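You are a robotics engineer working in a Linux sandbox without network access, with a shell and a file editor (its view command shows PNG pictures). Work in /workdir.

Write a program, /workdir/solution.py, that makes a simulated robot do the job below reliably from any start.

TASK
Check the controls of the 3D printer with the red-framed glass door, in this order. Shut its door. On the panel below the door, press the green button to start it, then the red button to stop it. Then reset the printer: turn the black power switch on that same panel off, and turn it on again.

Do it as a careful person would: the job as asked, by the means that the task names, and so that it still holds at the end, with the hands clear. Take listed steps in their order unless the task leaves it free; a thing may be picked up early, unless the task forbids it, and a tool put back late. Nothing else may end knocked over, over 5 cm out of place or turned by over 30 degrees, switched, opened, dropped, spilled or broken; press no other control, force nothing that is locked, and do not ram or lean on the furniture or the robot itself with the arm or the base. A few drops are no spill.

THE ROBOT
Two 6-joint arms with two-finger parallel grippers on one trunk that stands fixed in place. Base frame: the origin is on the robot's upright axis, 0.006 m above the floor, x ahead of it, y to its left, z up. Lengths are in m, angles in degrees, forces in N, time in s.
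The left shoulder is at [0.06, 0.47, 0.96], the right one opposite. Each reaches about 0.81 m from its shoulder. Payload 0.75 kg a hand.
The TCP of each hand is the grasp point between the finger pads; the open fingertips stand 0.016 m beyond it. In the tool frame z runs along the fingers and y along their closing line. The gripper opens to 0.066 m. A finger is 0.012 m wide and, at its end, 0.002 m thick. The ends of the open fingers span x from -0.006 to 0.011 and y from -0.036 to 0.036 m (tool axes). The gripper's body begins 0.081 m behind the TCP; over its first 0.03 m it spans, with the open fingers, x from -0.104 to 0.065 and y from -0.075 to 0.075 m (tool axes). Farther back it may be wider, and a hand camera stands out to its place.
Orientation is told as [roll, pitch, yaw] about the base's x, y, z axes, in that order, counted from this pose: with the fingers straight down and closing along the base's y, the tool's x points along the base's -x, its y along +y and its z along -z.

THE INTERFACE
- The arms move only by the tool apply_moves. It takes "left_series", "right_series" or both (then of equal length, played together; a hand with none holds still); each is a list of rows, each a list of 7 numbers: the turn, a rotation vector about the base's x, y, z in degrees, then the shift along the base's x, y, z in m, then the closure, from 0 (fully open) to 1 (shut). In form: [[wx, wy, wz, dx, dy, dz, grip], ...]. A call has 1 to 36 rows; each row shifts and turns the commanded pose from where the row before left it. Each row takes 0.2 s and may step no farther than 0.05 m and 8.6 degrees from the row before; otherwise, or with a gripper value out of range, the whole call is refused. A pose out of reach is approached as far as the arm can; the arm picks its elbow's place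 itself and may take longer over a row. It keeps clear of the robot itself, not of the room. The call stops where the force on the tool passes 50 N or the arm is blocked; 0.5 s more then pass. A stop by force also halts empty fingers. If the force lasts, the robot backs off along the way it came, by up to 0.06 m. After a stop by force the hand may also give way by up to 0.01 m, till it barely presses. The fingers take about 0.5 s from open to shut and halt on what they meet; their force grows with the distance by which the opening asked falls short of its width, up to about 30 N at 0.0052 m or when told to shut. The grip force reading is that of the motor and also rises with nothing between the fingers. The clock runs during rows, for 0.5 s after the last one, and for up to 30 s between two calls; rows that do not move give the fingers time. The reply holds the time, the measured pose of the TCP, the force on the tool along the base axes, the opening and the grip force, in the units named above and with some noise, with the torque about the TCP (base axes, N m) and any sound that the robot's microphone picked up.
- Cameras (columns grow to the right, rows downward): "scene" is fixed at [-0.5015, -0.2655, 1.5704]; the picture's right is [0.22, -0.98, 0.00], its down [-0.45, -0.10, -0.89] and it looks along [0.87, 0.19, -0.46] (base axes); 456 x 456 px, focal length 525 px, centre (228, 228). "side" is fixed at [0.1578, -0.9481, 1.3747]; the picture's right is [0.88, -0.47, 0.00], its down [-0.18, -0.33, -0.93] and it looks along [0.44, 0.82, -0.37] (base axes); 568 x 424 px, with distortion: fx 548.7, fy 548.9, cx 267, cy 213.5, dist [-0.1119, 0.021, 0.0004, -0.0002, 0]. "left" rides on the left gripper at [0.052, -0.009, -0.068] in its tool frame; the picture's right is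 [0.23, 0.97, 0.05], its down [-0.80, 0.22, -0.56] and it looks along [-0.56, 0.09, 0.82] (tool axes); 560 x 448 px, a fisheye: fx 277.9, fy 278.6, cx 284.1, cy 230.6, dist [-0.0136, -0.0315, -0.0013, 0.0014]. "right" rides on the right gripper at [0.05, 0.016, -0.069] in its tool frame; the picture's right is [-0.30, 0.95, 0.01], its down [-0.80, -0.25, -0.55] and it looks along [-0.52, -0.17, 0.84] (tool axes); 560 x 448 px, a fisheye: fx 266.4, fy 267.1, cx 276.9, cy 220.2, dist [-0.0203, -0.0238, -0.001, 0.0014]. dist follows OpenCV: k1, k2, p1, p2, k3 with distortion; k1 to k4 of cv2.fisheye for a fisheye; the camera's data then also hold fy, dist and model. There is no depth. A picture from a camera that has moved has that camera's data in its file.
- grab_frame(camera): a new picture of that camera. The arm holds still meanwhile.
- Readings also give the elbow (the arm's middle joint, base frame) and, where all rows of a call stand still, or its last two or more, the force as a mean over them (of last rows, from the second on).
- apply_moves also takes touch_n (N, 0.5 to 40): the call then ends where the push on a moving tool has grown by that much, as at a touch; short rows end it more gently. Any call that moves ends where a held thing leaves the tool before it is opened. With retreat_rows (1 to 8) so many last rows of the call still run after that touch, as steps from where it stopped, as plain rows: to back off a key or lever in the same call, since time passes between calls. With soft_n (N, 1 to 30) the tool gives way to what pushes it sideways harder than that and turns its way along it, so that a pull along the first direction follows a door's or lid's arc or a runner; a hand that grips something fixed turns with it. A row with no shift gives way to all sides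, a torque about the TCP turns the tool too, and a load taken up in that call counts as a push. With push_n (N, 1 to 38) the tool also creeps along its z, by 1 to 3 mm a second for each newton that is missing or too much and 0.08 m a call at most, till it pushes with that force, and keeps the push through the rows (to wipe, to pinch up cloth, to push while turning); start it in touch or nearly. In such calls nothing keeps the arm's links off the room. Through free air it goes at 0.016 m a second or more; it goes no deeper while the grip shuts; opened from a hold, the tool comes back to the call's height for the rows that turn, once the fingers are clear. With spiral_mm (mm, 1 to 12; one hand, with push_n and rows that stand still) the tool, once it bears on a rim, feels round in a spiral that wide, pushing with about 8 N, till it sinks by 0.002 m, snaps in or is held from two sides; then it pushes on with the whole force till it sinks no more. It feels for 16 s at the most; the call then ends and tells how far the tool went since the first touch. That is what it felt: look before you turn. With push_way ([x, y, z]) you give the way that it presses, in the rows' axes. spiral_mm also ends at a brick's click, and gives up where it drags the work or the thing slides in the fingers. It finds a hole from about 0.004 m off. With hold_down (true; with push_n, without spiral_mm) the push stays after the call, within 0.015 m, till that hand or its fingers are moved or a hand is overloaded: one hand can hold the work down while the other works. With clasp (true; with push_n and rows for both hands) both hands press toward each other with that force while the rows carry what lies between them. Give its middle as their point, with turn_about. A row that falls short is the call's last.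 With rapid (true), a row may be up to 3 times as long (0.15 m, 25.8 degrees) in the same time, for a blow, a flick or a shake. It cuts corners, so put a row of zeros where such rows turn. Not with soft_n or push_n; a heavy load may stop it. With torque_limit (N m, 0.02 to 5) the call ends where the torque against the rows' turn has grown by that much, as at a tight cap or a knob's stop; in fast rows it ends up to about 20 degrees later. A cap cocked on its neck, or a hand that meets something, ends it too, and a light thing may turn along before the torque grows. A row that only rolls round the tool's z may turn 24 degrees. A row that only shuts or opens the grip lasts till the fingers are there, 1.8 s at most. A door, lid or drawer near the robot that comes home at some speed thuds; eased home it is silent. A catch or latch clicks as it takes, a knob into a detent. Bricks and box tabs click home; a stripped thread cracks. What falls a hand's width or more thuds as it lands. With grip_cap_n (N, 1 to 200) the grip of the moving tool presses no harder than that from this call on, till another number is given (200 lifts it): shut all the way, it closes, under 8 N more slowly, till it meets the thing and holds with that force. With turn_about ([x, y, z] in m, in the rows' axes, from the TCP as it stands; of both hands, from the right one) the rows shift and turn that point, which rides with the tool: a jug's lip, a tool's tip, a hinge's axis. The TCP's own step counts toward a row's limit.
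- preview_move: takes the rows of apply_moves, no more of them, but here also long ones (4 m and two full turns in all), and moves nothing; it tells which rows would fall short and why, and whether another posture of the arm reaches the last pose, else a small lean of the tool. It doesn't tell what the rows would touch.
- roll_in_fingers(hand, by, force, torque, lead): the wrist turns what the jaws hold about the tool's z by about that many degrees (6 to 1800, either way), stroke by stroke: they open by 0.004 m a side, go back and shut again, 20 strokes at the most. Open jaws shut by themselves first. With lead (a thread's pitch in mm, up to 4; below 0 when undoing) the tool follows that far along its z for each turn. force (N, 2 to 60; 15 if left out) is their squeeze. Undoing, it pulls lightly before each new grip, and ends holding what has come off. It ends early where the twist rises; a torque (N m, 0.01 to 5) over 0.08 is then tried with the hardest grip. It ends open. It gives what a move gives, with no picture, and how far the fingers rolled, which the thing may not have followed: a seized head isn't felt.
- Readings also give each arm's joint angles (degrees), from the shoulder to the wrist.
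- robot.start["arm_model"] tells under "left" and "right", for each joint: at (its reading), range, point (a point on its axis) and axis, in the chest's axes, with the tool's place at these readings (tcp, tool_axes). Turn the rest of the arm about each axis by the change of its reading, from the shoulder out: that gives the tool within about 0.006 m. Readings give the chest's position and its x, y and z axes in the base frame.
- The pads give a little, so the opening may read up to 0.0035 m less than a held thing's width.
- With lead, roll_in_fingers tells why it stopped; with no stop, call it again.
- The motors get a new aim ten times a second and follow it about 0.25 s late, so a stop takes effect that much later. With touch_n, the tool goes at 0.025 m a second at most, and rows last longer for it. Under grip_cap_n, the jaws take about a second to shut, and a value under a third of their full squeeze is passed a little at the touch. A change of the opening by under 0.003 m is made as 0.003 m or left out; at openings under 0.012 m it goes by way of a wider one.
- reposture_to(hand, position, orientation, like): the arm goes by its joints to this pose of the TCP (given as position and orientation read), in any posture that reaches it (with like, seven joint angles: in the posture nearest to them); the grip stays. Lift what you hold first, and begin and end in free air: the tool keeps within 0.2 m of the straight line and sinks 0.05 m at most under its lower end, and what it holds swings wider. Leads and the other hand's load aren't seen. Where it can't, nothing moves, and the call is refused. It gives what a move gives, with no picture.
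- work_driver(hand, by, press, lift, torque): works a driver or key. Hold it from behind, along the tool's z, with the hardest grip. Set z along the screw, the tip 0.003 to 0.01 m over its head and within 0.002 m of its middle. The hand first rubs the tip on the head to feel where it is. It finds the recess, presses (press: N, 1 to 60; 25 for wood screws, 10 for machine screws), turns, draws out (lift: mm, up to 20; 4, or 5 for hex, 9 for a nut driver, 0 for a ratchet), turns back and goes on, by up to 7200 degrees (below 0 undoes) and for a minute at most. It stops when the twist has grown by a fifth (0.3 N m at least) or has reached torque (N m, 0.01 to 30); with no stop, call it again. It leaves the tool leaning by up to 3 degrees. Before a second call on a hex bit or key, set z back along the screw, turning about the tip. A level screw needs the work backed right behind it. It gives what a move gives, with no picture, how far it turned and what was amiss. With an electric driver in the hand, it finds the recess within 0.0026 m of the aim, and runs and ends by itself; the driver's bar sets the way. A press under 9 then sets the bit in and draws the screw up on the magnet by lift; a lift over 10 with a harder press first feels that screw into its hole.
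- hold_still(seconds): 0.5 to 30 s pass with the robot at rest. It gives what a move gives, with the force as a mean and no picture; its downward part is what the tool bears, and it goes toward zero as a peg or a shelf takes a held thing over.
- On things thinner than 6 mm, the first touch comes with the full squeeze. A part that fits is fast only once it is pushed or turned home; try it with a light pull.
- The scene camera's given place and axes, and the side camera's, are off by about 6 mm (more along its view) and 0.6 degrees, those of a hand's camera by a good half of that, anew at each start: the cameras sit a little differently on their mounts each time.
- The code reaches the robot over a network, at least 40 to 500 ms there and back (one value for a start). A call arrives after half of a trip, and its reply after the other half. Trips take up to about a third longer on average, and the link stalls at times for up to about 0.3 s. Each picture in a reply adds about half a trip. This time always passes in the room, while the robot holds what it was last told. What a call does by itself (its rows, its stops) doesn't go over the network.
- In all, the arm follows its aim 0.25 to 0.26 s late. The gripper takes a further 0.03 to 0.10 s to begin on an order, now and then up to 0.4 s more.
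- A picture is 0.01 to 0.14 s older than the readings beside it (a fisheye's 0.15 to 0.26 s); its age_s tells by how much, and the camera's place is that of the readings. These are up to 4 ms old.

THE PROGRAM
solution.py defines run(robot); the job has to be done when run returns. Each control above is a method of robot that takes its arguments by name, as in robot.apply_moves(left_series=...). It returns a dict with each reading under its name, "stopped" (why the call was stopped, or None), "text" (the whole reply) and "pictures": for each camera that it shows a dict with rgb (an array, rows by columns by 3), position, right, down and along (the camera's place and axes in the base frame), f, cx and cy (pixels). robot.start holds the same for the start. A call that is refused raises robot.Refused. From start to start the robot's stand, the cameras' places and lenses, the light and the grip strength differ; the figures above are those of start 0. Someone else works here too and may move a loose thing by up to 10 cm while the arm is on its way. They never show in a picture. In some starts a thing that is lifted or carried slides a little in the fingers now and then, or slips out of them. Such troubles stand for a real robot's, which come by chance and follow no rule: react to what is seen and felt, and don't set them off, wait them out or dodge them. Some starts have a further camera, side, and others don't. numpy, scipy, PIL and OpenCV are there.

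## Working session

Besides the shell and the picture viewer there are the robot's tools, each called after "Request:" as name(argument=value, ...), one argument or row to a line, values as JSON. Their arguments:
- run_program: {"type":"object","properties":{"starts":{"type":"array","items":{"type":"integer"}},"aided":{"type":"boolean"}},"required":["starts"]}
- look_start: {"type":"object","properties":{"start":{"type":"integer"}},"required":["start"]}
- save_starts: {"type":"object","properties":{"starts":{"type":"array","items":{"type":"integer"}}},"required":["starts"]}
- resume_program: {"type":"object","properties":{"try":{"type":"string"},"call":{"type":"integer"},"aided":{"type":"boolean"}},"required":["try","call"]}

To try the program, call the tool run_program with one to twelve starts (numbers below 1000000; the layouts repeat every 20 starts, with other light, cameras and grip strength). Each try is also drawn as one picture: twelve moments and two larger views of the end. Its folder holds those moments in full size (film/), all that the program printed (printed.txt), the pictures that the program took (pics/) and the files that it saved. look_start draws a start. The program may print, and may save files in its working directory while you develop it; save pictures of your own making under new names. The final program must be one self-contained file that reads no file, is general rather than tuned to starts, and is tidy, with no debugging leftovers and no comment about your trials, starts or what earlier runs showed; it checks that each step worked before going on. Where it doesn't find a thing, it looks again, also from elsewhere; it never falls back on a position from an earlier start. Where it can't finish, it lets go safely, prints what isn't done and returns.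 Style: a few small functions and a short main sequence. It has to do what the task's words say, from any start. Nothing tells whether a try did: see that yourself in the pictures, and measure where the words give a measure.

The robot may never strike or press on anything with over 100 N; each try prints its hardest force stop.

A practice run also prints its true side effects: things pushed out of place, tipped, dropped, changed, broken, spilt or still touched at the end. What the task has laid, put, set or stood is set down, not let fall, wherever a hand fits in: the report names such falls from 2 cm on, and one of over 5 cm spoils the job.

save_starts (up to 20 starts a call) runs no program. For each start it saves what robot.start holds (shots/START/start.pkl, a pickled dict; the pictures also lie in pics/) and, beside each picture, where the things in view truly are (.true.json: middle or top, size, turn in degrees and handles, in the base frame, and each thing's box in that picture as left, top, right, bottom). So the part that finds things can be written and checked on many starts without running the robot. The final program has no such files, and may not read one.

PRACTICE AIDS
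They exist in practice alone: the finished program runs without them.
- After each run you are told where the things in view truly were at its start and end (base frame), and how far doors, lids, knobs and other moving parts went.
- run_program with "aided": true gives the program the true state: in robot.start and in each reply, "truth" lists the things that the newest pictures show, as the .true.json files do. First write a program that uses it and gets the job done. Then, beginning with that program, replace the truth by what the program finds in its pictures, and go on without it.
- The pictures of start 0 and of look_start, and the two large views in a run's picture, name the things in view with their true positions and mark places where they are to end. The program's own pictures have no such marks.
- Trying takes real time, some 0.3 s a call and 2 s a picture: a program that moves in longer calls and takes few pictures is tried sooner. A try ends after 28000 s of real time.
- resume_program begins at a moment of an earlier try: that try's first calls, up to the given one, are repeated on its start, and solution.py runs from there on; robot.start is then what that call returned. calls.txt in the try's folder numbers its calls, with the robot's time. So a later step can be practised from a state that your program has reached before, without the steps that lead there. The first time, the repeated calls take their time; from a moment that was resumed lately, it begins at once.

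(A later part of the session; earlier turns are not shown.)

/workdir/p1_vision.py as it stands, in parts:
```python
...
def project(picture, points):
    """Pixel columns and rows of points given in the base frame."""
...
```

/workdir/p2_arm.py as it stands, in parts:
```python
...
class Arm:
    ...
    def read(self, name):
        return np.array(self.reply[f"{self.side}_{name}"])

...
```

View /workdir/pics/a.png

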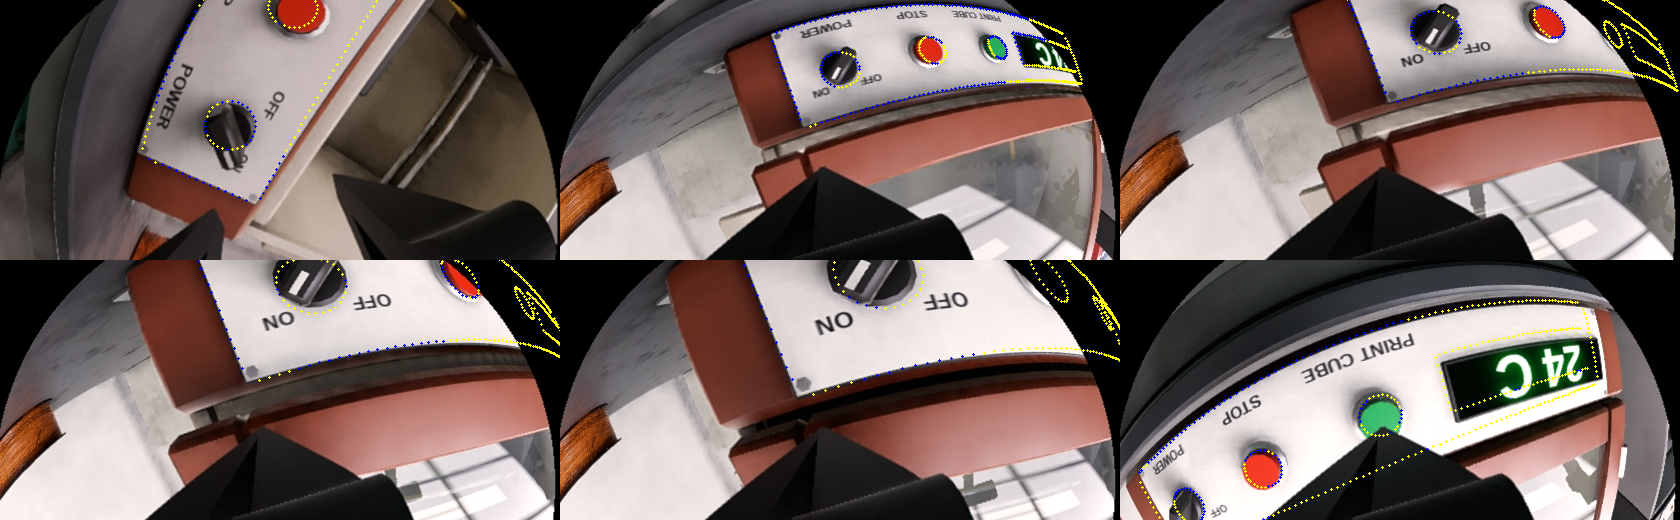

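```bash
cd /workdir && cat find.log | tail -70; ps aux | grep t_find | head; cat p1_vision.py
```

```text
agent     2284  0.0  0.0   4320  2696 ?        S    12:56   0:00 grep t_find
"""Shut the 3D printer's door, start and stop the printer, and switch it off and on again."""
from dataclasses import dataclass, replace

import cv2
import numpy as np
from scipy.ndimage import gaussian_filter1d
from scipy.optimize import least_squares
from scipy.spatial.distance import cdist
from scipy.spatial.transform import Rotation

# The printer's axes start at the foot of the door's hinge: x into the printer, y to the left, z up.
# The door's axes are the same when it is shut. Lengths are in m, angles in degrees.
DOOR_WIDTH, DOOR_HEIGHT, DOOR_THICK, DOOR_BAR = 0.436, 0.364, 0.014, 0.032
GREEN_BUTTON = np.array([-0.011, -0.2228, -0.0455])
RED_BUTTON = np.array([-0.011, -0.2904, -0.0455])
SWITCH = np.array([0.0, -0.358, -0.0455])
RED, GREEN, LIGHT = range(3)
X, Y, Z = np.eye(3)
RANDOM = np.random.default_rng(0)


def turn(axis, degrees):
    """Rotation matrix (or a stack of them) about an axis."""
    return Rotation.from_rotvec(np.multiply.outer(degrees, axis), degrees=True).as_matrix()


@dataclass
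class Printer:
    hinge: np.ndarray
    yaw: float
    door: float


def marks(points, colour, weight):
    """Rows of (x, y, z, colour, weight): a positive weight expects that colour there, a negative one doesn't."""
    return np.c_[points, np.full(len(points), colour), np.full(len(points), weight)]


def edge(points, inward, colour, weight=1.0):
    return np.r_[marks(points + inward, colour, weight), marks(points - inward, colour, -weight)]


def rim(centre, radius, colour, weight=1.0, arc=(0, 345)):
    outward = turn(X, np.arange(arc[0], arc[1] + 1, 15)) @ Z
    return edge(centre + radius * outward, -0.001 * outward, colour, weight)


def door_marks():
    """The four red bars of the door's frame."""
    half = DOOR_BAR / 2
    corners = np.array([[DOOR_THICK / 2, -y, z] for y, z in [(half, half), (DOOR_WIDTH - half, half),
                        (DOOR_WIDTH - half, DOOR_HEIGHT - half), (half, DOOR_HEIGHT - half)]])
    parts = []
    for a, b, across in zip(corners, np.roll(corners, -1, 0), (Z, Y, Z, Y)):
        line = np.linspace(a, b, 9)[1:-1]
        for side in (half * across, -half * across, DOOR_THICK / 2 * X, -DOOR_THICK / 2 * X):
            parts.append(edge(line + 1.2 * side, -0.6 * side, RED))
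    return np.concatenate(parts)


def front_marks():
    """What shows of the printer's base from afar: red around the panel, and the two buttons."""
    parts = [marks(np.linspace([0.008, -0.02, -0.0126], [0.008, -0.42, -0.0126], 16), RED, 2),
             marks(np.linspace([0.0, -0.05, -0.06], [0.0, -0.25, -0.06], 8), RED, -2),
             marks(np.linspace([0.045, -0.04, 0.005], [0.045, -0.4, 0.005], 16), RED, -1)]
    for y in (-0.02, -0.412):
        line = np.linspace([0.002, y, -0.025], [0.002, y, -0.08], 3)
        parts += [marks(line, RED, 2), marks(line + 0.03 * Y, RED, -1), marks(line - 0.03 * Y, RED, -1)]
    for button, colour in ((GREEN_BUTTON, GREEN), (RED_BUTTON, RED)):
        around = button * [0, 1, 1] + 0.028 * np.array([Y, -Y, Z, -Z])
        parts += [marks([button + 0.003 * X], colour, 16), marks(around, colour, -4)]
    return np.concatenate(parts)


DOOR_MARKS, FRONT_MARKS = door_marks(), front_marks()
DOOR_LINES = DOOR_MARKS[:, :3].reshape(4, 8, -1, 3).mean(1).reshape(-1, 3)
FRONT_LINES = FRONT_MARKS[(FRONT_MARKS[:, 3] == RED) & (FRONT_MARKS[:, 4] > 0), :3]


def project(picture, points):
    """Pixel columns and rows of points given in the base frame."""
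    axes = np.array([picture["right"], picture["down"], picture["along"]])
    x, y, z = np.moveaxis((points - picture["position"]) @ axes.T, -1, 0)
    off_axis = np.hypot(x, y) + 1e-9
    angle = np.arctan2(off_axis, z)
    if picture.get("model") == "fisheye":
        radius, terms = np.minimum(angle, 1.6), picture["dist"]
    else:
        radius, terms = np.tan(np.minimum(angle, 0.9)), picture.get("dist", [0, 0])[:2]
    scale = radius * np.polyval([*terms[::-1], 1], radius ** 2) / off_axis
    return np.float32([picture["cx"] - 0.5 + picture["f"] * scale * x,
                       picture["cy"] - 0.5 + picture.get("fy", picture["f"]) * scale * y])


class View:
    """A picture as maps of how red, how green and how light it is."""

    def __init__(self, picture):
        self.picture, self.on_hand = picture, picture.get("model") == "fisheye"
        r, g, b = np.moveaxis(picture["rgb"].astype(np.float32), -1, 0)
        total = r + g + b + 30
        red = ((r - g - np.abs(g - b) / 2) / total - 0.04) / 0.09
        green = ((g - (r + np.maximum(r, b)) / 2) / total - 0.03) / 0.15
        light = (total - 30) / np.percentile(total, 90)
        self.maps = np.clip(np.dstack([red, green, light]), 0, 1).astype(np.float32)

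    def matcher(self, blur):
        """A function that tells how well marks agree with the picture, blurred by so many degrees."""
        maps = cv2.GaussianBlur(self.maps, (0, 0), self.picture["f"] * np.radians(blur))

        def match(model, points):
            seen = cv2.remap(maps, *project(self.picture, points), cv2.INTER_LINEAR)
            return seen[:, np.arange(len(model)), model[:, 3].astype(int)] @ model[:, 4]
        return match

    def red_matcher(self, slack):
        """A function that tells how much red lies within some degrees of points, less the points that miss it."""
        smooth = cv2.GaussianBlur(self.maps, (0, 0), 1)
        reach = np.float32(self.picture["f"] * np.radians(slack))
        red = np.uint8(smooth[..., RED] > 0.45)
        outline = RANDOM.permutation(np.argwhere(red > cv2.erode(red, None))[:, ::-1]) / reach
        spots = np.float32([[-99, -99], *outline[np.unique(np.round(outline * 1.5), axis=0, return_index=True)[1]]])
        in_sight = np.float32(smooth[..., LIGHT] > 0.2)

        def match(points):
            pixels = project(self.picture, points)
            gaps = cdist(pixels.reshape(2, -1).T / reach, spots, "sqeuclidean").reshape(len(points), -1, len(spots))
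            missed = cv2.remap(in_sight, *pixels, cv2.INTER_LINEAR) * (1 - np.exp(-gaps.min(2)))
            return np.exp(-gaps.min(1)).sum(1) - missed.sum(1)
        return match


def evolve(score, guesses, keep=60, rounds=30):
    """The best of the guesses, improved by differential evolution."""
    values = np.concatenate([score(part) for part in np.array_split(guesses, 1 + len(guesses) // 500)])
    for _ in range(rounds):
        best = np.argsort(-values)[:keep]
        guesses, values = guesses[best], values[best]
        a, b = guesses[RANDOM.integers(keep, size=(2, keep))]
        leaders = guesses[RANDOM.integers(keep // 4, size=keep)]
        trials = guesses + RANDOM.random((keep, 1)) * (leaders - guesses + a - b)
        tried = score(trials)
        better = tried > values
        guesses[better], values[better] = trials[better], tried[better]
    return guesses[np.argmax(values)]


def place(points, guesses, heading):
    """Points of the printer (heading 3) or of its door (heading 4) in the base frame, for each guess."""
    return points @ turn(Z, -guesses[:, heading]) + guesses[:, None, :3]


def rough_guesses(views):
    """A few guesses at (hinge x, y, z, the printer's yaw, the door's yaw) that account for the red in view."""
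    matchers = [view.red_matcher(6 if view.on_hand else 2.2) for view in views]

    def score(guesses):
        points = np.hstack([place(DOOR_LINES, guesses, 4), place(FRONT_LINES, guesses, 3)])
        return sum(match(points) for match in matchers)

    for yaw in range(-75, 35, 22):
        guesses = RANDOM.uniform([0.35, -0.65, 0.82, yaw, 0], [0.95, 0.55, 1.0, yaw + 22, 115], (8000, 5))
        guesses[:, 4] = guesses[:, 3] - guesses[:, 4]
        yield evolve(score, guesses, rounds=20)


def refine_guess(views, guess):
    """(How well it fits, the printer) for the best fit near a guess, allowing for each camera's pointing error."""
    doubt = np.repeat([3.0 if view.on_hand else 0.5 for view in views], 3)
    spread, guess = np.r_[0.02, 0.02, 0.02, 5, 3, doubt], np.r_[guess, 0 * doubt]
    model = np.r_[DOOR_MARKS, FRONT_MARKS]

    def score(guesses):
        points = np.hstack([place(DOOR_MARKS[:, :3], guesses, 4), place(FRONT_MARKS[:, :3], guesses, 3)])
        total = -0.5 * np.sum((guesses[:, 5:] / doubt) ** 2, 1)
        for view, match, error in zip(views, matchers, np.hsplit(guesses[:, 5:], len(views))):
            eye = view.picture["position"]
            total += match(model, (points - eye) @ turn(error, 1) + eye)
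        return total

    for blur, shake in ((1.0, 1), (0.4, 0.2)):
        matchers = [view.matcher(blur * (1 + view.on_hand)) for view in views]
        guess = evolve(score, RANDOM.normal(guess, shake * spread, (1500, len(spread))), keep=80, rounds=80)
    return score(guess[None])[0], Printer(guess[:3], guess[3], guess[3] - guess[4])


def fit_printer(views):
    return max((refine_guess(views, guess) for guess in rough_guesses(views)), key=lambda fit: fit[0])
```

```bash
cd /workdir && cat p2_arm.py
```

```text
# The arm

FINGERS_DOWN = np.diag([-1.0, 1.0, -1.0])
FINGERTIP = 0.016
JOINTS = [0, 1, 3, 4, 5, 6]
# Balls (x, y, z, radius) around the shut hand in the tool's axes; all but the fingers' have room to spare.
HAND_BALLS = np.array([[0, 0, 0.008, 0.004], [0, 0, -0.02, 0.016], [0, 0, -0.055, 0.034], [0.05, 0, -0.08, 0.04],
                       [0, 0.05, -0.11, 0.055], [0, -0.05, -0.11, 0.055], [-0.085, 0, -0.115, 0.055],
                       [0, 0, -0.155, 0.06]])
BALL_RADII = np.r_[HAND_BALLS[:, 3], 0.06, 0.06, 0.06, 0.06, 0.09, 0.06, 0.06]
ROBOT_BOXES = [([-0.25, -0.61, 0.78], [0.18, 0.61, 0.835]), ([-0.26, -0.05, 0.8], [-0.15, 0.05, 1.5]),
               ([-0.3, -0.15, 1.42], [-0.08, 0.15, 1.7]),
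               ([-0.14, 0.41, 0.8], [0.12, 0.53, 0.98]), ([-0.14, -0.53, 0.8], [0.12, -0.41, 0.98])]
# The bench, all that stands on it, and the wall at its right end, in the printer's axes.
ROOM_BOXES = [([-0.065, -1, -1], [0.7, 2, -0.09]), ([0.0, -1, -0.09], [0.7, 2, 0.7]), ([-2, -2, -1], [1, -0.97, 1])]
# The door's leaf and its handle, in the door's axes.
DOOR_BOXES = [([0, -DOOR_WIDTH, 0], [DOOR_THICK, 0, DOOR_HEIGHT]), ([-0.045, -0.412, 0.065], [0, -0.39, 0.205])]


class Unfinished(Exception):
    """A step could not be done."""


def twist(to, start):
    """The rotation vector, in degrees, from one set of axes to another."""
    return Rotation.from_matrix(to @ np.swapaxes(start, -1, -2)).as_rotvec(degrees=True)


def pointing(yaw, dip, roll=0.0):
    """Tool axes with the fingers headed along yaw and dipped below level; with no roll the camera is below."""
    return turn(Z, yaw) @ turn(Y, dip - 90) @ FINGERS_DOWN @ turn(Z, roll)


def obstacles(printer, door_angles=None):
    """Boxes to keep clear of, as (origin, axes, low corner, high corner)."""
    groups = [(np.zeros(3), 0.0, ROBOT_BOXES), (printer.hinge, printer.yaw, ROOM_BOXES)]
    groups += [(printer.hinge, printer.yaw - angle, DOOR_BOXES) for angle in door_angles or [printer.door]]
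    return [(origin, turn(Z, yaw), *np.array(box)) for origin, yaw, boxes in groups for box in boxes]


class Arm:
    """One arm: its kinematics, its planning and its moves. Poses are (fingertip position, tool axes)."""

    def __init__(self, robot, side):
        self.robot, self.side, self.reply, self.grip = robot, side, robot.start, 0.0
        model = {name: np.array(value) for name, value in robot.start["arm_model"][side].items()}
        chest = robot.start["chest position"]
        self.zero, self.limits = model["at"][JOINTS], model["range"][JOINTS].T
        self.pivots, self.axes = model["point"][JOINTS] + chest, model["axis"][JOINTS]
        self.tcp, self.tool_axes = model["tcp"] + chest, model["tool_axes"].T
        self.command = self.zero
        # Where friction leaves each joint, counted from its command, after it has turned down and up.
        self.lag = np.array([[0.2, 2.0, 0.6, 0.3, 0.5, 0.3], [-0.15, 0.2, -0.2, -0.2, -0.2, -0.2]])

    def read(self, name):
        return np.array(self.reply[f"{self.side}_{name}"])

    def pose(self):
        axes = Rotation.from_euler("xyz", self.read("orientation"), degrees=True).as_matrix() @ FINGERS_DOWN
        return self.read("position") + FINGERTIP * axes[:, 2], axes

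    def posture(self):
        return self.exactly(*self.pose(), self.read("joint angles")[JOINTS])

    def forward(self, joints):
        """Fingertip, tool axes and the centres of the balls around hand and arm, for one posture or many."""
        turned, shift, places = np.eye(3), np.zeros(3), []
        for pivot, axis, angle in zip(self.pivots, self.axes, (joints - self.zero).T):
            places.append(turned @ pivot + shift)
            turned = turned @ turn(axis, angle)
            shift = places[-1] - turned @ pivot
        tcp, axes = turned @ self.tcp + shift, turned @ self.tool_axes
        shoulder, elbow, wrist = places[1], places[2], places[4]
        balls = [*(tcp + axes @ ball[:3] for ball in HAND_BALLS), *np.linspace(wrist, elbow, 5),
                 *np.linspace(elbow, shoulder, 5)[1:3]]
        return tcp + FINGERTIP * axes[..., 2], axes, np.stack(balls, -2)

    @staticmethod
    def clearance(balls, boxes):
        """How far each ball is from the nearest box and, for the hand's, from the upper arm."""
        gaps = np.linalg.norm(balls[..., None, :] - balls[..., None, -2:, :], axis=-1).min(-1) - 0.04
        gaps[..., len(HAND_BALLS):] = 1
        for origin, axes, low, high in boxes:
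            local = (balls - origin) @ axes
            beyond = np.maximum(low - local, local - high)
            gaps = np.minimum(gaps, np.linalg.norm(np.maximum(beyond, 0), axis=-1) + np.minimum(beyond.max(-1), 0))
        return gaps - BALL_RADII

    def exactly(self, tip, axes, near):
        """The posture, near a given one, that has this pose."""
        def misfit(joints):
            at, turned, _ = self.forward(joints)
            return np.r_[1000 * (at - tip), twist(turned, axes), 0.02 * (joints - near)]
        return least_squares(misfit, near, method="lm").x

    def reach(self, tip, axes, boxes, near, insist=1.0, leeway=0.001, strict=True):
        """A posture clear of the boxes with the fingertip there and its axes much like these, or None.

        The wrist stays bent the way it is in near, and the elbow is never quite straight."""
        low, high = self.limits + [[8], [-8]]
        low[2] = 32
        low[4], high[4] = (20, 108) if near[4] > 0 else (low[4], -20)

        def misfit(joints):
            at, turned, balls = self.forward(joints)
            return np.r_[(at - tip) / leeway, 1000 * np.minimum(self.clearance(balls, boxes), 0),
                         insist * twist(turned, axes), 0.02 * (joints - near)]
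        fit = least_squares(misfit, np.clip(near, low, high), bounds=(low, high), max_nfev=60)
        return fit.x if not strict or np.abs(fit.fun[:-9]).max() < 4 else None

    def route(self, start, goal, boxes):
        """Postures that lead from start to goal, by two waypoints, clear of the boxes."""
        def paths(detours):
            corners = np.linspace(start, goal, 4) + np.pad(detours.reshape(-1, 2, 6), ((0, 0), (1, 1), (0, 0)))
            return corners, np.hstack([np.linspace(corners[:, i], corners[:, i + 1], 16, axis=1) for i in range(3)])

        def gaps(path):
            return self.clearance(self.forward(path.reshape(-1, 6))[2], boxes).min(1).reshape(path.shape[:2])

        def score(detours):
            path = paths(detours)[1]
            steps, crowding = np.linalg.norm(np.diff(path, axis=1), axis=2), np.maximum(0.04 - gaps(path), 0) ** 2
            return -np.sum(steps ** 2 + 1e5 * (1 + steps) * crowding[:, 1:], 1)

        for spread in (15, 30, 45):
            detours = RANDOM.normal(0, spread, (300, 12)) * np.linspace(0, 1, 300)[:, None]
            corners, path = paths(evolve(score, detours, keep=40, rounds=25))
            room = gaps(path)[0]
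            within = np.all((corners > self.limits[0] + 3) & (corners < self.limits[1] - 3))
            if within and room.min() > min(room[0], room[-1], 0.02) - 0.005:
                return corners[0]
        raise Unfinished(f"no clear way for the {self.side} arm")

    def travel(self, goal, boxes):
        """Go to a posture through free air, in hops so short that the arm keeps to the planned way."""
        if goal is None:
            raise Unfinished(f"the {self.side} arm can't reach")
        corners = self.route(self.posture(), goal, boxes)
        for start, end in zip(corners, corners[1:]):
            for joints in np.linspace(start, end, 2 + int(np.abs(end - start).max() / 25))[1:]:
                self.hop(joints)

    def hop(self, joints):
        tip, axes, _ = self.forward(joints)
        self.reply = self.robot.reposture_to(
            hand=self.side, position=(tip - FINGERTIP * axes[:, 2]).tolist(), like=np.insert(joints, 2, 0).tolist(),
            orientation=Rotation.from_matrix(axes @ FINGERS_DOWN).as_euler("xyz", degrees=True).tolist())
        self.command = joints
        if self.reply["stopped"]:
            raise Unfinished(self.reply["stopped"])

    def play(self, commands, **options):
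        """Command these postures, one a row. Tells why the arm was stopped, if it was."""
        tips, axes, _ = self.forward(np.vstack([self.command, commands]))
        shifts = np.diff(tips - FINGERTIP * axes[:, :, 2], axis=0)
        rows = np.c_[twist(axes[1:], axes[:-1]), shifts, np.full(len(shifts), self.grip)].tolist()
        for first in range(0, len(rows), 36):
            self.reply = self.robot.apply_moves(**{f"{self.side}_series": rows[first:first + 36]}, **options)
            if self.reply["stopped"]:
                break
        self.command = self.posture() if self.reply["stopped"] else commands[-1]
        return self.reply["stopped"]

    def set_grip(self, closure, **options):
        self.grip = closure
        self.play([self.command] * 2, **options)

    def glide(self, tip, axes, step=0.012, **options):
        """Move straight to a pose close by, leading each joint's command by what its friction holds back."""
        (start, turned), postures = self.pose(), [self.posture()]
        swing = twist(axes, turned)
        count = 1 + int(max(np.linalg.norm(tip - start) / step, np.linalg.norm(swing) / 6))
        for part in np.arange(1, count + 1) / count:
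            postures.append(self.exactly(start + part * (tip - start), turn(swing, part) @ turned, postures[-1]))
        change = postures[-1] - postures[0]
        lag = np.where(np.abs(change) < 0.08, postures[0] - self.command, np.choose(change > 0, self.lag))
        stopped = self.play(np.array(postures) - lag, **options)
        now = self.posture()
        learnt = np.array([now < postures[0] - 0.4, now > postures[0] + 0.4]) & (np.abs(now - postures[-1]) < 1.2)
        if not stopped:
            self.lag += 0.7 * learnt * (now - self.command - self.lag)
        return stopped


# The door

HIGH_POSTURE, LOW_POSTURE = np.array([0, -30, 95, 0, 90, 0.0]), np.array([20, 35, 110, 30, -55, -15.0])
AJAR = 4.0


def plan_swing(arm, printer):
    """Door angles and postures by which the fingertips swing the door as far towards shut as this arm can."""
    angles, postures = [], []
    for angle in np.linspace(printer.door + 9, AJAR, int(printer.door / 3) + 3):
        facing = printer.yaw - angle
        tip = printer.hinge + turn(Z, facing) @ [-0.004, 0.036 - DOOR_WIDTH, 0.26]
        ahead, left, _ = (tip - arm.pivots[0]) @ turn(Z, facing)
        axes = pointing(facing + np.clip(0.75 * np.degrees(np.arctan2(left, ahead)), -65, 65), 35)
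        near = postures[-1] if postures else arm.reach(tip, axes, [], HIGH_POSTURE, insist=0.1, leeway=0.02, strict=False)
        posture = arm.reach(tip, axes, obstacles(printer, [min(angle, printer.door)]), near, insist=0.05)
        if posture is None or postures and np.abs(posture - near).max() > 30:
            break
        angles.append(angle)
        postures.append(posture)
    return angles, postures
```

```bash
cd /workdir && cat p3_panel.py spy.py exp3.py t_panel.py dev.py t_find.py t_plan.py
```

```text
# The panel

def panel_edges():
    """Points on the panel's outlines, the way across each in which a colour grows, and that colour."""
    def line(y0, z0, y1, z1, across, colour):
        points = np.linspace([0, y0, z0], [0, y1, z1], int(np.hypot(y1 - y0, z1 - z0) / 0.004))
        return np.c_[points, np.tile([*across, colour], (len(points), 1))]

    def circle(centre, radius, sign, colour):
        outward = turn(X, np.arange(0, 360, 12)) @ Z
        return np.c_[centre + radius * outward, sign * outward, np.full(len(outward), colour)]

    rows = np.concatenate([
        circle(GREEN_BUTTON + 0.001 * X, 0.0107, -1, GREEN), circle(RED_BUTTON + 0.001 * X, 0.0107, -1, RED),
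        circle(SWITCH - 0.001 * X, 0.013, 1, LIGHT),
        line(-0.3945, -0.02, -0.3945, -0.082, Y, LIGHT), line(-0.0338, -0.02, -0.0338, -0.082, -Y, LIGHT),
        line(-0.04, -0.0881, -0.39, -0.0881, Z, LIGHT), line(-0.04, -0.0131, -0.39, -0.0131, -Z, LIGHT),
        line(-0.048, -0.0644, -0.18, -0.0644, -Z, LIGHT), line(-0.048, -0.0293, -0.18, -0.0293, Z, LIGHT),
        line(-0.1828, -0.031, -0.1828, -0.063, -Y, LIGHT)])
    return rows[:, :3], rows[:, 3:6], rows[:, 6].astype(int)


EDGE_POINTS, EDGE_ACROSS, EDGE_COLOURS = panel_edges()
PANEL_MARKS = edge(EDGE_POINTS, 0.001 * EDGE_ACROSS, EDGE_COLOURS)


def find_edges(view, points, across, reach):
    """The sharpest edge within reach pixels of each point: its pixel, its normal, and whether it is a clear one."""
    pixels = project(view.picture, points)
    normals = project(view.picture, points + 0.001 * across) - pixels
    normals /= np.linalg.norm(normals, axis=0) + 1e-6
    steps, index = np.arange(-reach, reach + 0.1, 0.25, dtype=np.float32), np.arange(len(points))
    profiles = cv2.remap(view.maps, *(pixels[..., None] + normals[..., None] * steps), cv2.INTER_LINEAR)
    slopes = gaussian_filter1d(profiles[index, :, EDGE_COLOURS], 3, order=1, mode="nearest")
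    best = slopes.argmax(1)
    return pixels + normals * steps[best], normals, (slopes.max(1) > 0.015) & (np.abs(steps[best]) < reach - 1)


class Panel:
    """The printer's front as a hand's camera sees it, so that the errors of that hand's readings cancel."""

    def __init__(self, arm, printer):
        self.arm, self.view, self.upright = arm, None, turn(Z, printer.yaw)
        self.origin, self.axes = printer.hinge, self.upright

    def at(self, points):
        return self.origin + points @ self.axes.T

    def tip(self):
        return (self.arm.pose()[0] - self.origin) @ self.axes

    def fit(self, view, doubt):
        """(Edge points that fit, origin, axes) of the best placing within about doubt of the present one."""
        centre = np.array([0, self.tip()[1], SWITCH[2]])
        match, marked = view.matcher(1.0), self.at(PANEL_MARKS[:, :3])
        shift = evolve(lambda shifts: match(PANEL_MARKS, marked + shifts[:, None]), RANDOM.normal(0, doubt, (2000, 3)))

        def placed(guess, points):
            return guess[:3] + (points - centre) @ (turn(guess[3:], 1) @ self.upright).T

        def misfit(guess):
            off = np.sum(normals * (project(view.picture, placed(guess, EDGE_POINTS)) - pixels), 0)[clear]
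            return np.r_[np.sign(off) * np.sqrt(np.log1p(off ** 2)), guess[3:] / 3]

        guess = np.r_[self.at(centre) + shift, twist(self.axes, self.upright)]
        for reach in (12, 8, 5, 3, 3):
            pixels, normals, clear = find_edges(view, placed(guess, EDGE_POINTS), EDGE_ACROSS @ self.axes.T, reach)
            guess = least_squares(misfit, guess, x_scale=np.repeat([0.001, 1], 3)).x
        self.dbg=(pixels,clear,misfit(guess)[:-3])
        return np.sum(np.abs(misfit(guess)[:-3]) < 1), placed(guess, 0), turn(guess[3:], 1) @ self.upright

    def look(self, doubt=0.006):
        self.view = View(self.arm.robot.grab_frame(camera=self.arm.side)["pictures"][self.arm.side])
        quality, self.origin, self.axes = self.fit(self.view, doubt)
        return quality


import pickle
LOG = open('log.txt', 'w', buffering=1)
np.set_printoptions(suppress=True, precision=1, linewidth=250)
def say(*a): print(' '.join(' '.join(map(str, a)).split()), file=LOG)
class Spy:
    def __init__(s, r): s.r, s.start, s.Refused, s.n = r, r.start, r.Refused, 0
    def __getattr__(s, name):
        def call(**k):
            s.n += 1
            try: r = getattr(s.r, name)(**k)
            except s.Refused as e: say(s.n, name, 'REFUSED', e); raise
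            if name == 'grab_frame':
                say(s.n, 'pic', k['camera'], [(t['name'][13:20], t.get('now')) for t in r.get('truth', []) if 'printer' in t['name']])
                return r
            side = k.get('hand') or ('left' if 'left_series' in k else 'right')
            extra = [l for l in r['text'].split('\n') if not l.startswith(('left_', 'right_', 'chest', 'time_s', 'right joints', 'left joints'))]
            g = lambda n: np.array(r.get(f'{side}_{n}', 0))
            say(s.n, name[:5], side[0], len(k.get(side + '_series', [])), {a: b for a, b in k.items() if a.endswith(('_n', 'limit'))} or '', 't', r.get('time_s'), 'p', g('position') * 1000, 'q', g('joint angles'), 'F', g('force'), 'M', g('moment') * 100, 'w', g('grip_width') * 1000, extra or '')
            return r
        return call


def run(robot):
    robot = Spy(robot)
    T = {t['name']: t for t in robot.start['truth']}
    P = np.array(T['test printer door']['pivot']); K = np.array(T['test printer power switch']['pivot'])
    printer = Printer(P, np.degrees(np.arctan2(*(P - K)[[1, 0]])) - 90, T['test printer door']['now'])
    right, left = arms = [Arm(robot, s) for s in ('right', 'left')]
    for arm in arms: arm.set_grip(1)
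    def door_now():
        return [t for t in robot.grab_frame(camera='scene')['truth'] if 'door' in t['name']][0]['now']
    for _ in range(3):
        if printer.door < 8: break
        arm, an, po = min([(arm, *plan_swing(arm, printer)) for arm in arms], key=lambda p: min(p[1], default=999))
        say('swing', arm.side, an[0], an[-1])
        if arm is left:
            right.travel(HIGH_POSTURE, obstacles(printer))
        arm.travel(po[0], obstacles(printer))
        path = np.vstack([np.linspace(a, b, 3)[1:] for a, b in zip(po, po[1:])])
        arm.play(path)
        door_now()
        arm.play(path[:-8:-1])
        printer.door = door_now()
        if arm is left: left.travel(HIGH_POSTURE, obstacles(printer))
    panel = Panel(right, printer)
    def look(d=.006):
        q = panel.look(d); say('  look', round(q), 'tip', panel.tip() * 1000, 'shift', (panel.at(SWITCH) - K) * 1000, 'rot', twist(panel.axes, turn(Z, printer.yaw)))
    def go(p, yaw=0, dip=5, roll=0, **k):
        right.glide(panel.at(np.array(p)), panel.axes @ pointing(yaw, dip, roll), **k); say('  go err', (panel.tip() - p) * 1000)
    def push(n, rows=12):
        right.play([right.command] * rows, push_n=n, push_way=panel.axes[:, 0].tolist()); say('  pushed', panel.tip() * 1000)
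    boxes = obstacles(printer)
    right.travel(right.reach(panel.at(np.array([-.11, -.37, .0])), pointing(printer.yaw + 10, 10), boxes, LOW_POSTURE, insist=.2), boxes)
    look(.02)
    go([-.06, -.39, .016]); look()
    go([-.01, -.39, .016], step=.006); look(); c = right.command
    push(15); look()
    right.hop(c)
    go([-.05, -.39, .016])
    for b in (GREEN_BUTTON, RED_BUTTON):
        go(b - .035 * X, 15); look()
        go(b - .012 * X, 15); look(); go(b - .008 * X, 15); c = right.command
        push(8); look()
        right.hop(c); go(b - .035 * X, 15); look(); robot.grab_frame(camera='side'); robot.hold_still(seconds=3); look()
    right.set_grip(.5)
    go(SWITCH - .065 * X); look()
    go(SWITCH - .045 * X, 0, 0, 45); look()
    go(SWITCH - .033 * X, 0, 0, 45); look()
    go(SWITCH - .01 * X, 0, 0, 45, step=.005); look()
    right.set_grip(1); look()
    for r in (20, 0, -20, -35, -45, -52, -30, 0, 30, 45, 52):
        go(SWITCH - .01 * X, 0, 0, r); look()
    right.set_grip(.5); go(SWITCH - .06 * X, 0, 0, 45); look()
from dev import load,pose,pic,mont
import time,types,glob,sys
from PIL import Image
exec(''.join(open(f).read() for f in['p1_vision.py','p2_arm.py','p3_panel.py']))
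np.set_printoptions(precision=1)
def toolpose(st,c):
    arm=Arm(types.SimpleNamespace(start=st),'right');tip,ax=arm.pose();c0=st['pictures']['right']
    M=lambda c:np.array([c['right'],c['down'],c['along']]).T
    R=M(c)@M(c0).T
    return c['position']+R@(tip-c0['position']),R@ax
if __name__=='__main__':
  ims=[]
  for run,i,n in[('003',0,99),('006',1,17),('004',8,1),('004',9,1)]:
    st=load(i);P,y,a=pose(i);pr=Printer(P,np.degrees(y),0)
    for f in sorted(glob.glob(f'runs/{run}_start{i}/pics/*right.png'))[1:1+n]:
        c=pic(f[:-4]);tp=toolpose(st,c);pn=Panel(types.SimpleNamespace(pose=lambda:tp),pr);K=pn.at(SWITCH)
        q,pn.origin,pn.axes=pn.fit(View(c),.015)
        print(i,f[-13:-10],q,pn.dbg[1].sum(),'tip',pn.tip()*1000,'shift',(pn.at(SWITCH)-K)*1000,'rot',twist(pn.axes,pn.upright),'%.2f'%np.median(abs(pn.dbg[2])))
        im=c['rgb'].copy()
        for p,ok in zip(project(c,pn.at(EDGE_POINTS)).T,pn.dbg[1]): cv2.circle(im,(int(p[0]+.5),int(p[1]+.5)),1,(0,0,255) if ok else (255,255,0),-1)
        ims.append(im[:260])
  mont([ims[k] for k in(7,8,9,10,11,12)],3,'pics/a.png')
import pickle,json,os,numpy as np,cv2
from PIL import Image
from summ import truth
def load(i): return pickle.load(open(f'/workdir/shots/{i}/start.pkl','rb'))
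def Rz(a): return np.array([[np.cos(a),-np.sin(a),0],[np.sin(a),np.cos(a),0],[0,0,1]])
def pose(i):
    t=truth(i%20) if not os.path.exists(f'/workdir/shots/{i}') else truth(i)
    d=t['test printer door'];k=t['test printer power switch']
    P=np.array(d['pivot']);K=np.array(k['pivot'])
    return P,np.arctan2(*(P-K)[[1,0]])-np.pi/2,np.radians(d['now'])
def project(c,X):
    v=(np.asarray(X)-c['position'])@np.array([c['right'],c['down'],c['along']]).T
    r=np.hypot(v[...,0],v[...,1])+1e-12
    if c.get('model')=='fisheye':
        th=np.arctan2(r,v[...,2]);k=c['dist'];s=th*(1+k[0]*th**2+k[1]*th**4+k[2]*th**6+k[3]*th**8)/r
    else:
        k=c.get('dist',[0,0]);q=(r/v[...,2])**2;s=(1+k[0]*q+k[1]*q*q)/v[...,2]
    return np.stack([c['cx']+c['f']*s*v[...,0],c['cy']+c.get('fy',c['f'])*s*v[...,1]],-1)
def rect(c,o,u,v,nu,nv):
    X=o+np.arange(nu)[None,:,None]*u+np.arange(nv)[:,None,None]*v
    p=project(c,X).astype(np.float32)-0.5
    return cv2.remap(c['rgb'],p[...,0],p[...,1],cv2.INTER_CUBIC)
def mont(ims,n,f):
    ims=[Image.fromarray(i) if isinstance(i,np.ndarray) else i for i in ims]
    w=max(i.size[0] for i in ims);h=max(i.size[1] for i in ims)
    M=Image.new('RGB',(w*n,h*((len(ims)+n-1)//n)))
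    for j,im in enumerate(ims): M.paste(im,((j%n)*w,(j//n)*h))
    M.save(f)
def pic(f):
    c={k:(np.array(v) if isinstance(v,list) else v) for k,v in json.load(open(f+'.json')).items()};c['rgb']=np.array(Image.open(f+'.png').convert('RGB'));return c
np.set_printoptions(suppress=True,precision=4,linewidth=200)
import os;os.environ['OMP_NUM_THREADS']='1';os.environ['OPENBLAS_NUM_THREADS']='1'
from dev import *
import p1_vision as V,time,sys
from multiprocessing import Pool
cv2.setNumThreads(1)
def f(i):
    P,y,a=pose(i);t=np.r_[P,np.degrees([y,y-a])];out=[]
    pics=load(i)['pictures']
    for cams in(['scene','right','left'],['scene','right','left','side']):
        vs=[V.View(pics[c]) for c in cams if c in pics];t0=time.time()
        s,p=V.fit_printer(vs)
        x=np.r_[p.hinge,p.yaw,p.yaw-p.door]
        edge=lambda x:x[:3]+V.turn(V.Z,x[4])@[0,-.42,.25]
        out.append(np.r_[(x-t)*[1000,1000,1000,1,1],1000*np.linalg.norm(edge(x)-edge(t)),s,time.time()-t0])
    return out
with Pool(2) as p: A=np.array(p.map(f,range(int(sys.argv[1]),int(sys.argv[2]))))
np.set_printoptions(precision=0)
for k in range(2):
    a=A[:,k];print('rms',np.sqrt((a**2).mean(0)),'\nmax',abs(a).max(0),'scores',np.sort(a[:,6])[:8])
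    for i,r in enumerate(a):
        if np.linalg.norm(r[:3])>25 or abs(r[3])>3 or r[5]>25: print(i+int(sys.argv[1]),r)
import os;os.environ['OMP_NUM_THREADS']='1';os.environ['OPENBLAS_NUM_THREADS']='1'
from dev import load,pose
import time,types
exec(open('p1_vision.py').read()+open('p2_arm.py').read())
np.set_printoptions(precision=0)
import sys
for i in eval(sys.argv[1]):
    rb=types.SimpleNamespace(start=load(i));P,y,a=pose(i);pr=Printer(P,np.degrees(y),np.degrees(a))
    arms=[Arm(rb,s) for s in('right','left')];out=f'{i} {pr.door:.0f}';t0=time.time()
    while pr.door>AJAR+1:
        pl=[(arm,*plan_swing(arm,pr)) for arm in arms]
        arm,an,po=min(pl,key=lambda p:min(p[1],default=999))
        if not an or an[-1]>pr.door-5: out+=' STUCK';break
        po=np.array(po);r=arm.route(arm.zero,po[0],obstacles(pr))
        path=np.vstack([np.linspace(a,b,40) for a,b in zip(r,r[1:])]);c=arm.clearance(arm.forward(path)[2],obstacles(pr)).min(1)*1000
        out+=f' | {arm.side[0]} to {an[-1]:.0f} {po[0]} {po[-1]} jump {abs(np.diff(po,axis=0)).max():.0f} cl {c[0]:.0f},{c.min():.0f},{c[-1]:.0f}'.replace('.','')
        pr.door=an[-1]
    print(' '.join(out.split()),'%.0fs'%(time.time()-t0))
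```

```bash
cd /workdir && python3 - <<'E'
import re
s=open('p1_vision.py').read()
s=s.replace('''    return np.float32([picture["cx"] - 0.5 + picture["f"] * scale * x,
                       picture["cy"] - 0.5 + picture.get("fy", picture["f"]) * scale * y])
''','''    return np.array([picture["cx"] - 0.5 + picture["f"] * scale * x,
                     picture["cy"] - 0.5 + picture.get("fy", picture["f"]) * scale * y])


def sample(image, pixels):
    return cv2.remap(image, *np.float32(pixels), cv2.INTER_LINEAR)
''')
s=s.replace("cv2.remap(maps, *project(self.picture, points), cv2.INTER_LINEAR)","sample(maps, project(self.picture, points))")
s=s.replace("cv2.remap(in_sight, *pixels, cv2.INTER_LINEAR)","sample(in_sight, pixels)")
open('p1_vision.py','w').write(s)
s=open('p3_panel.py').read()
s=s.replace("cv2.remap(view.maps, *(pixels[..., None] + normals[..., None] * steps), cv2.INTER_LINEAR)","sample(view.maps, pixels[..., None] + normals[..., None] * steps)").replace(", 0.25, dtype=np.float32)",", 0.25)")
open('p3_panel.py','w').write(s)
E
time python3 t_panel.py; cat find.log
```

```text
0 004 318 342 tip [-173.4 -240.9   22. ] shift [ -1.4  16.1 -21.9] rot [1.8 7.4 0.1] 0.27
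0 007 161 182 tip [ -58.4 -239.8  -32.1] shift [-15.2   8.6 -23. ] rot [ 2.7  2.9 -3.3] 0.25
0 012 246 289 tip [ -55.6 -232.3  -30.7] shift [ 15.1  13.4 -23.6] rot [3.3 0.3 1.3] 0.46
0 016 225 266 tip [ -49.6 -234.1  -30. ] shift [ 14.8  14.1 -23.1] rot [2.7 1.9 2.5] 0.24
0 020 222 264 tip [ -56.1 -298.8  -29.3] shift [ 12.8  11.5 -20.4] rot [ 3.1 -0.7  1.6] 0.25
0 023 194 219 tip [ -37.  -299.9  -16.1] shift [ 11.7  12.4 -19.9] rot [ 2.9 -0.1  1.7] 0.28
0 028 195 220 tip [ -64.7 -365.1  -24.2] shift [ 10.3  10.7 -18.5] rot [ 3.2 -0.9  1.2] 0.28
0 033 94 107 tip [ -47.3 -362.7  -15.5] shift [ 10.6  12.8 -13.8] rot [2.5 0.9 4.5] 0.52
1 040 234 243 tip [ -98.1 -377.    10.9] shift [-10.   12.5  -6.9] rot [ 1.1 -2.1  2.4] 0.17
1 042 92 100 tip [ -55.1 -393.    21.5] shift [-2.6 20.8 -5. ] rot [ 1.5 -7.9  3.1] 0.27
1 045 62 68 tip [ -17.8 -387.    14.5] shift [ 3.  18.  -3.2] rot [ 1.1 -4.5  3.2] 0.26
1 047 50 55 tip [   4.6 -390.5   13. ] shift [-6.7 17.7 -5.3] rot [-0.2 -3.7 11.1] 0.17
1 052 224 258 tip [ -49.5 -223.3  -41.1] shift [  1.6  19.7 -10. ] rot [ 1.6 -3.8  2.5] 0.41
1 055 166 185 tip [ -14.3 -216.4  -47.2] shift [-13.5  13.5 -10.8] rot [1.1 2.1 0.2] 0.36
1 058 167 184 tip [  -2.  -220.2  -45.1] shift [ -6.3  14.  -10.3] rot [1.1 1.7 1.4] 0.32
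1 062 154 177 tip [ -55.2 -228.   -59.5] shift [17.3 22.5  0.6] rot [-0.1 -3.1  5.2] 0.31
1 066 150 180 tip [ -54.7 -227.7  -60.4] shift [17.  21.8  0.1] rot [-0.1 -1.9  5.1] 0.28
1 068 155 160 tip [ -79.3 -249.9  -87.4] shift [ 40.3 -16.7  23.2] rot [ 1.4 -0.2  3.2] 0.17
1 070 162 168 tip [ -53.1 -318.2  -70.7] shift [28.2 45.8 16.2] rot [ 1.3 -8.4  3.5] 0.09
1 074 81 88 tip [ -37.9 -281.4  -87.7] shift [21.2  3.4 23.1] rot [ 4.3 -4.4 -2.5] 0.25
1 078 120 135 tip [ -73.9 -237.2 -106.4] shift [ 51.2 -25.5  35.2] rot [-1.4  6.   6.5] 0.51
1 081 144 156 tip [ -79.4 -311.5 -106.9] shift [46.5 47.1 35.9] rot [-0.8  4.4  5.6] 0.24
1 085 136 154 tip [ -65.5 -355.   -66.2] shift [ 1.9 18.1 -8.5] rot [ 1.6 -2.2  3.7] 0.31
1 087 90 98 tip [ -49.1 -360.3  -56.7] shift [ 3.1 21.7 -5.9] rot [ 1.8 -0.   4. ] 0.06
1 090 87 98 tip [ -47.9 -356.   -49.9] shift [ 1.9 22.4 -8.9] rot [-0.1 -2.1  6. ] 0.27
8 014 238 300 tip [ -70.8 -326.8  -40.6] shift [-19.1   1.6   9.4] rot [ 0.1 -7.5 -0.3] 0.51
9 014 224 235 tip [ -71.9 -318.6   -3.8] shift [-27.5 -14.9  -4.8] rot [-1.5 -2.3 -5.2] 0.26
real	0m16.999s
user	0m8.692s
sys	0m0.730s
```

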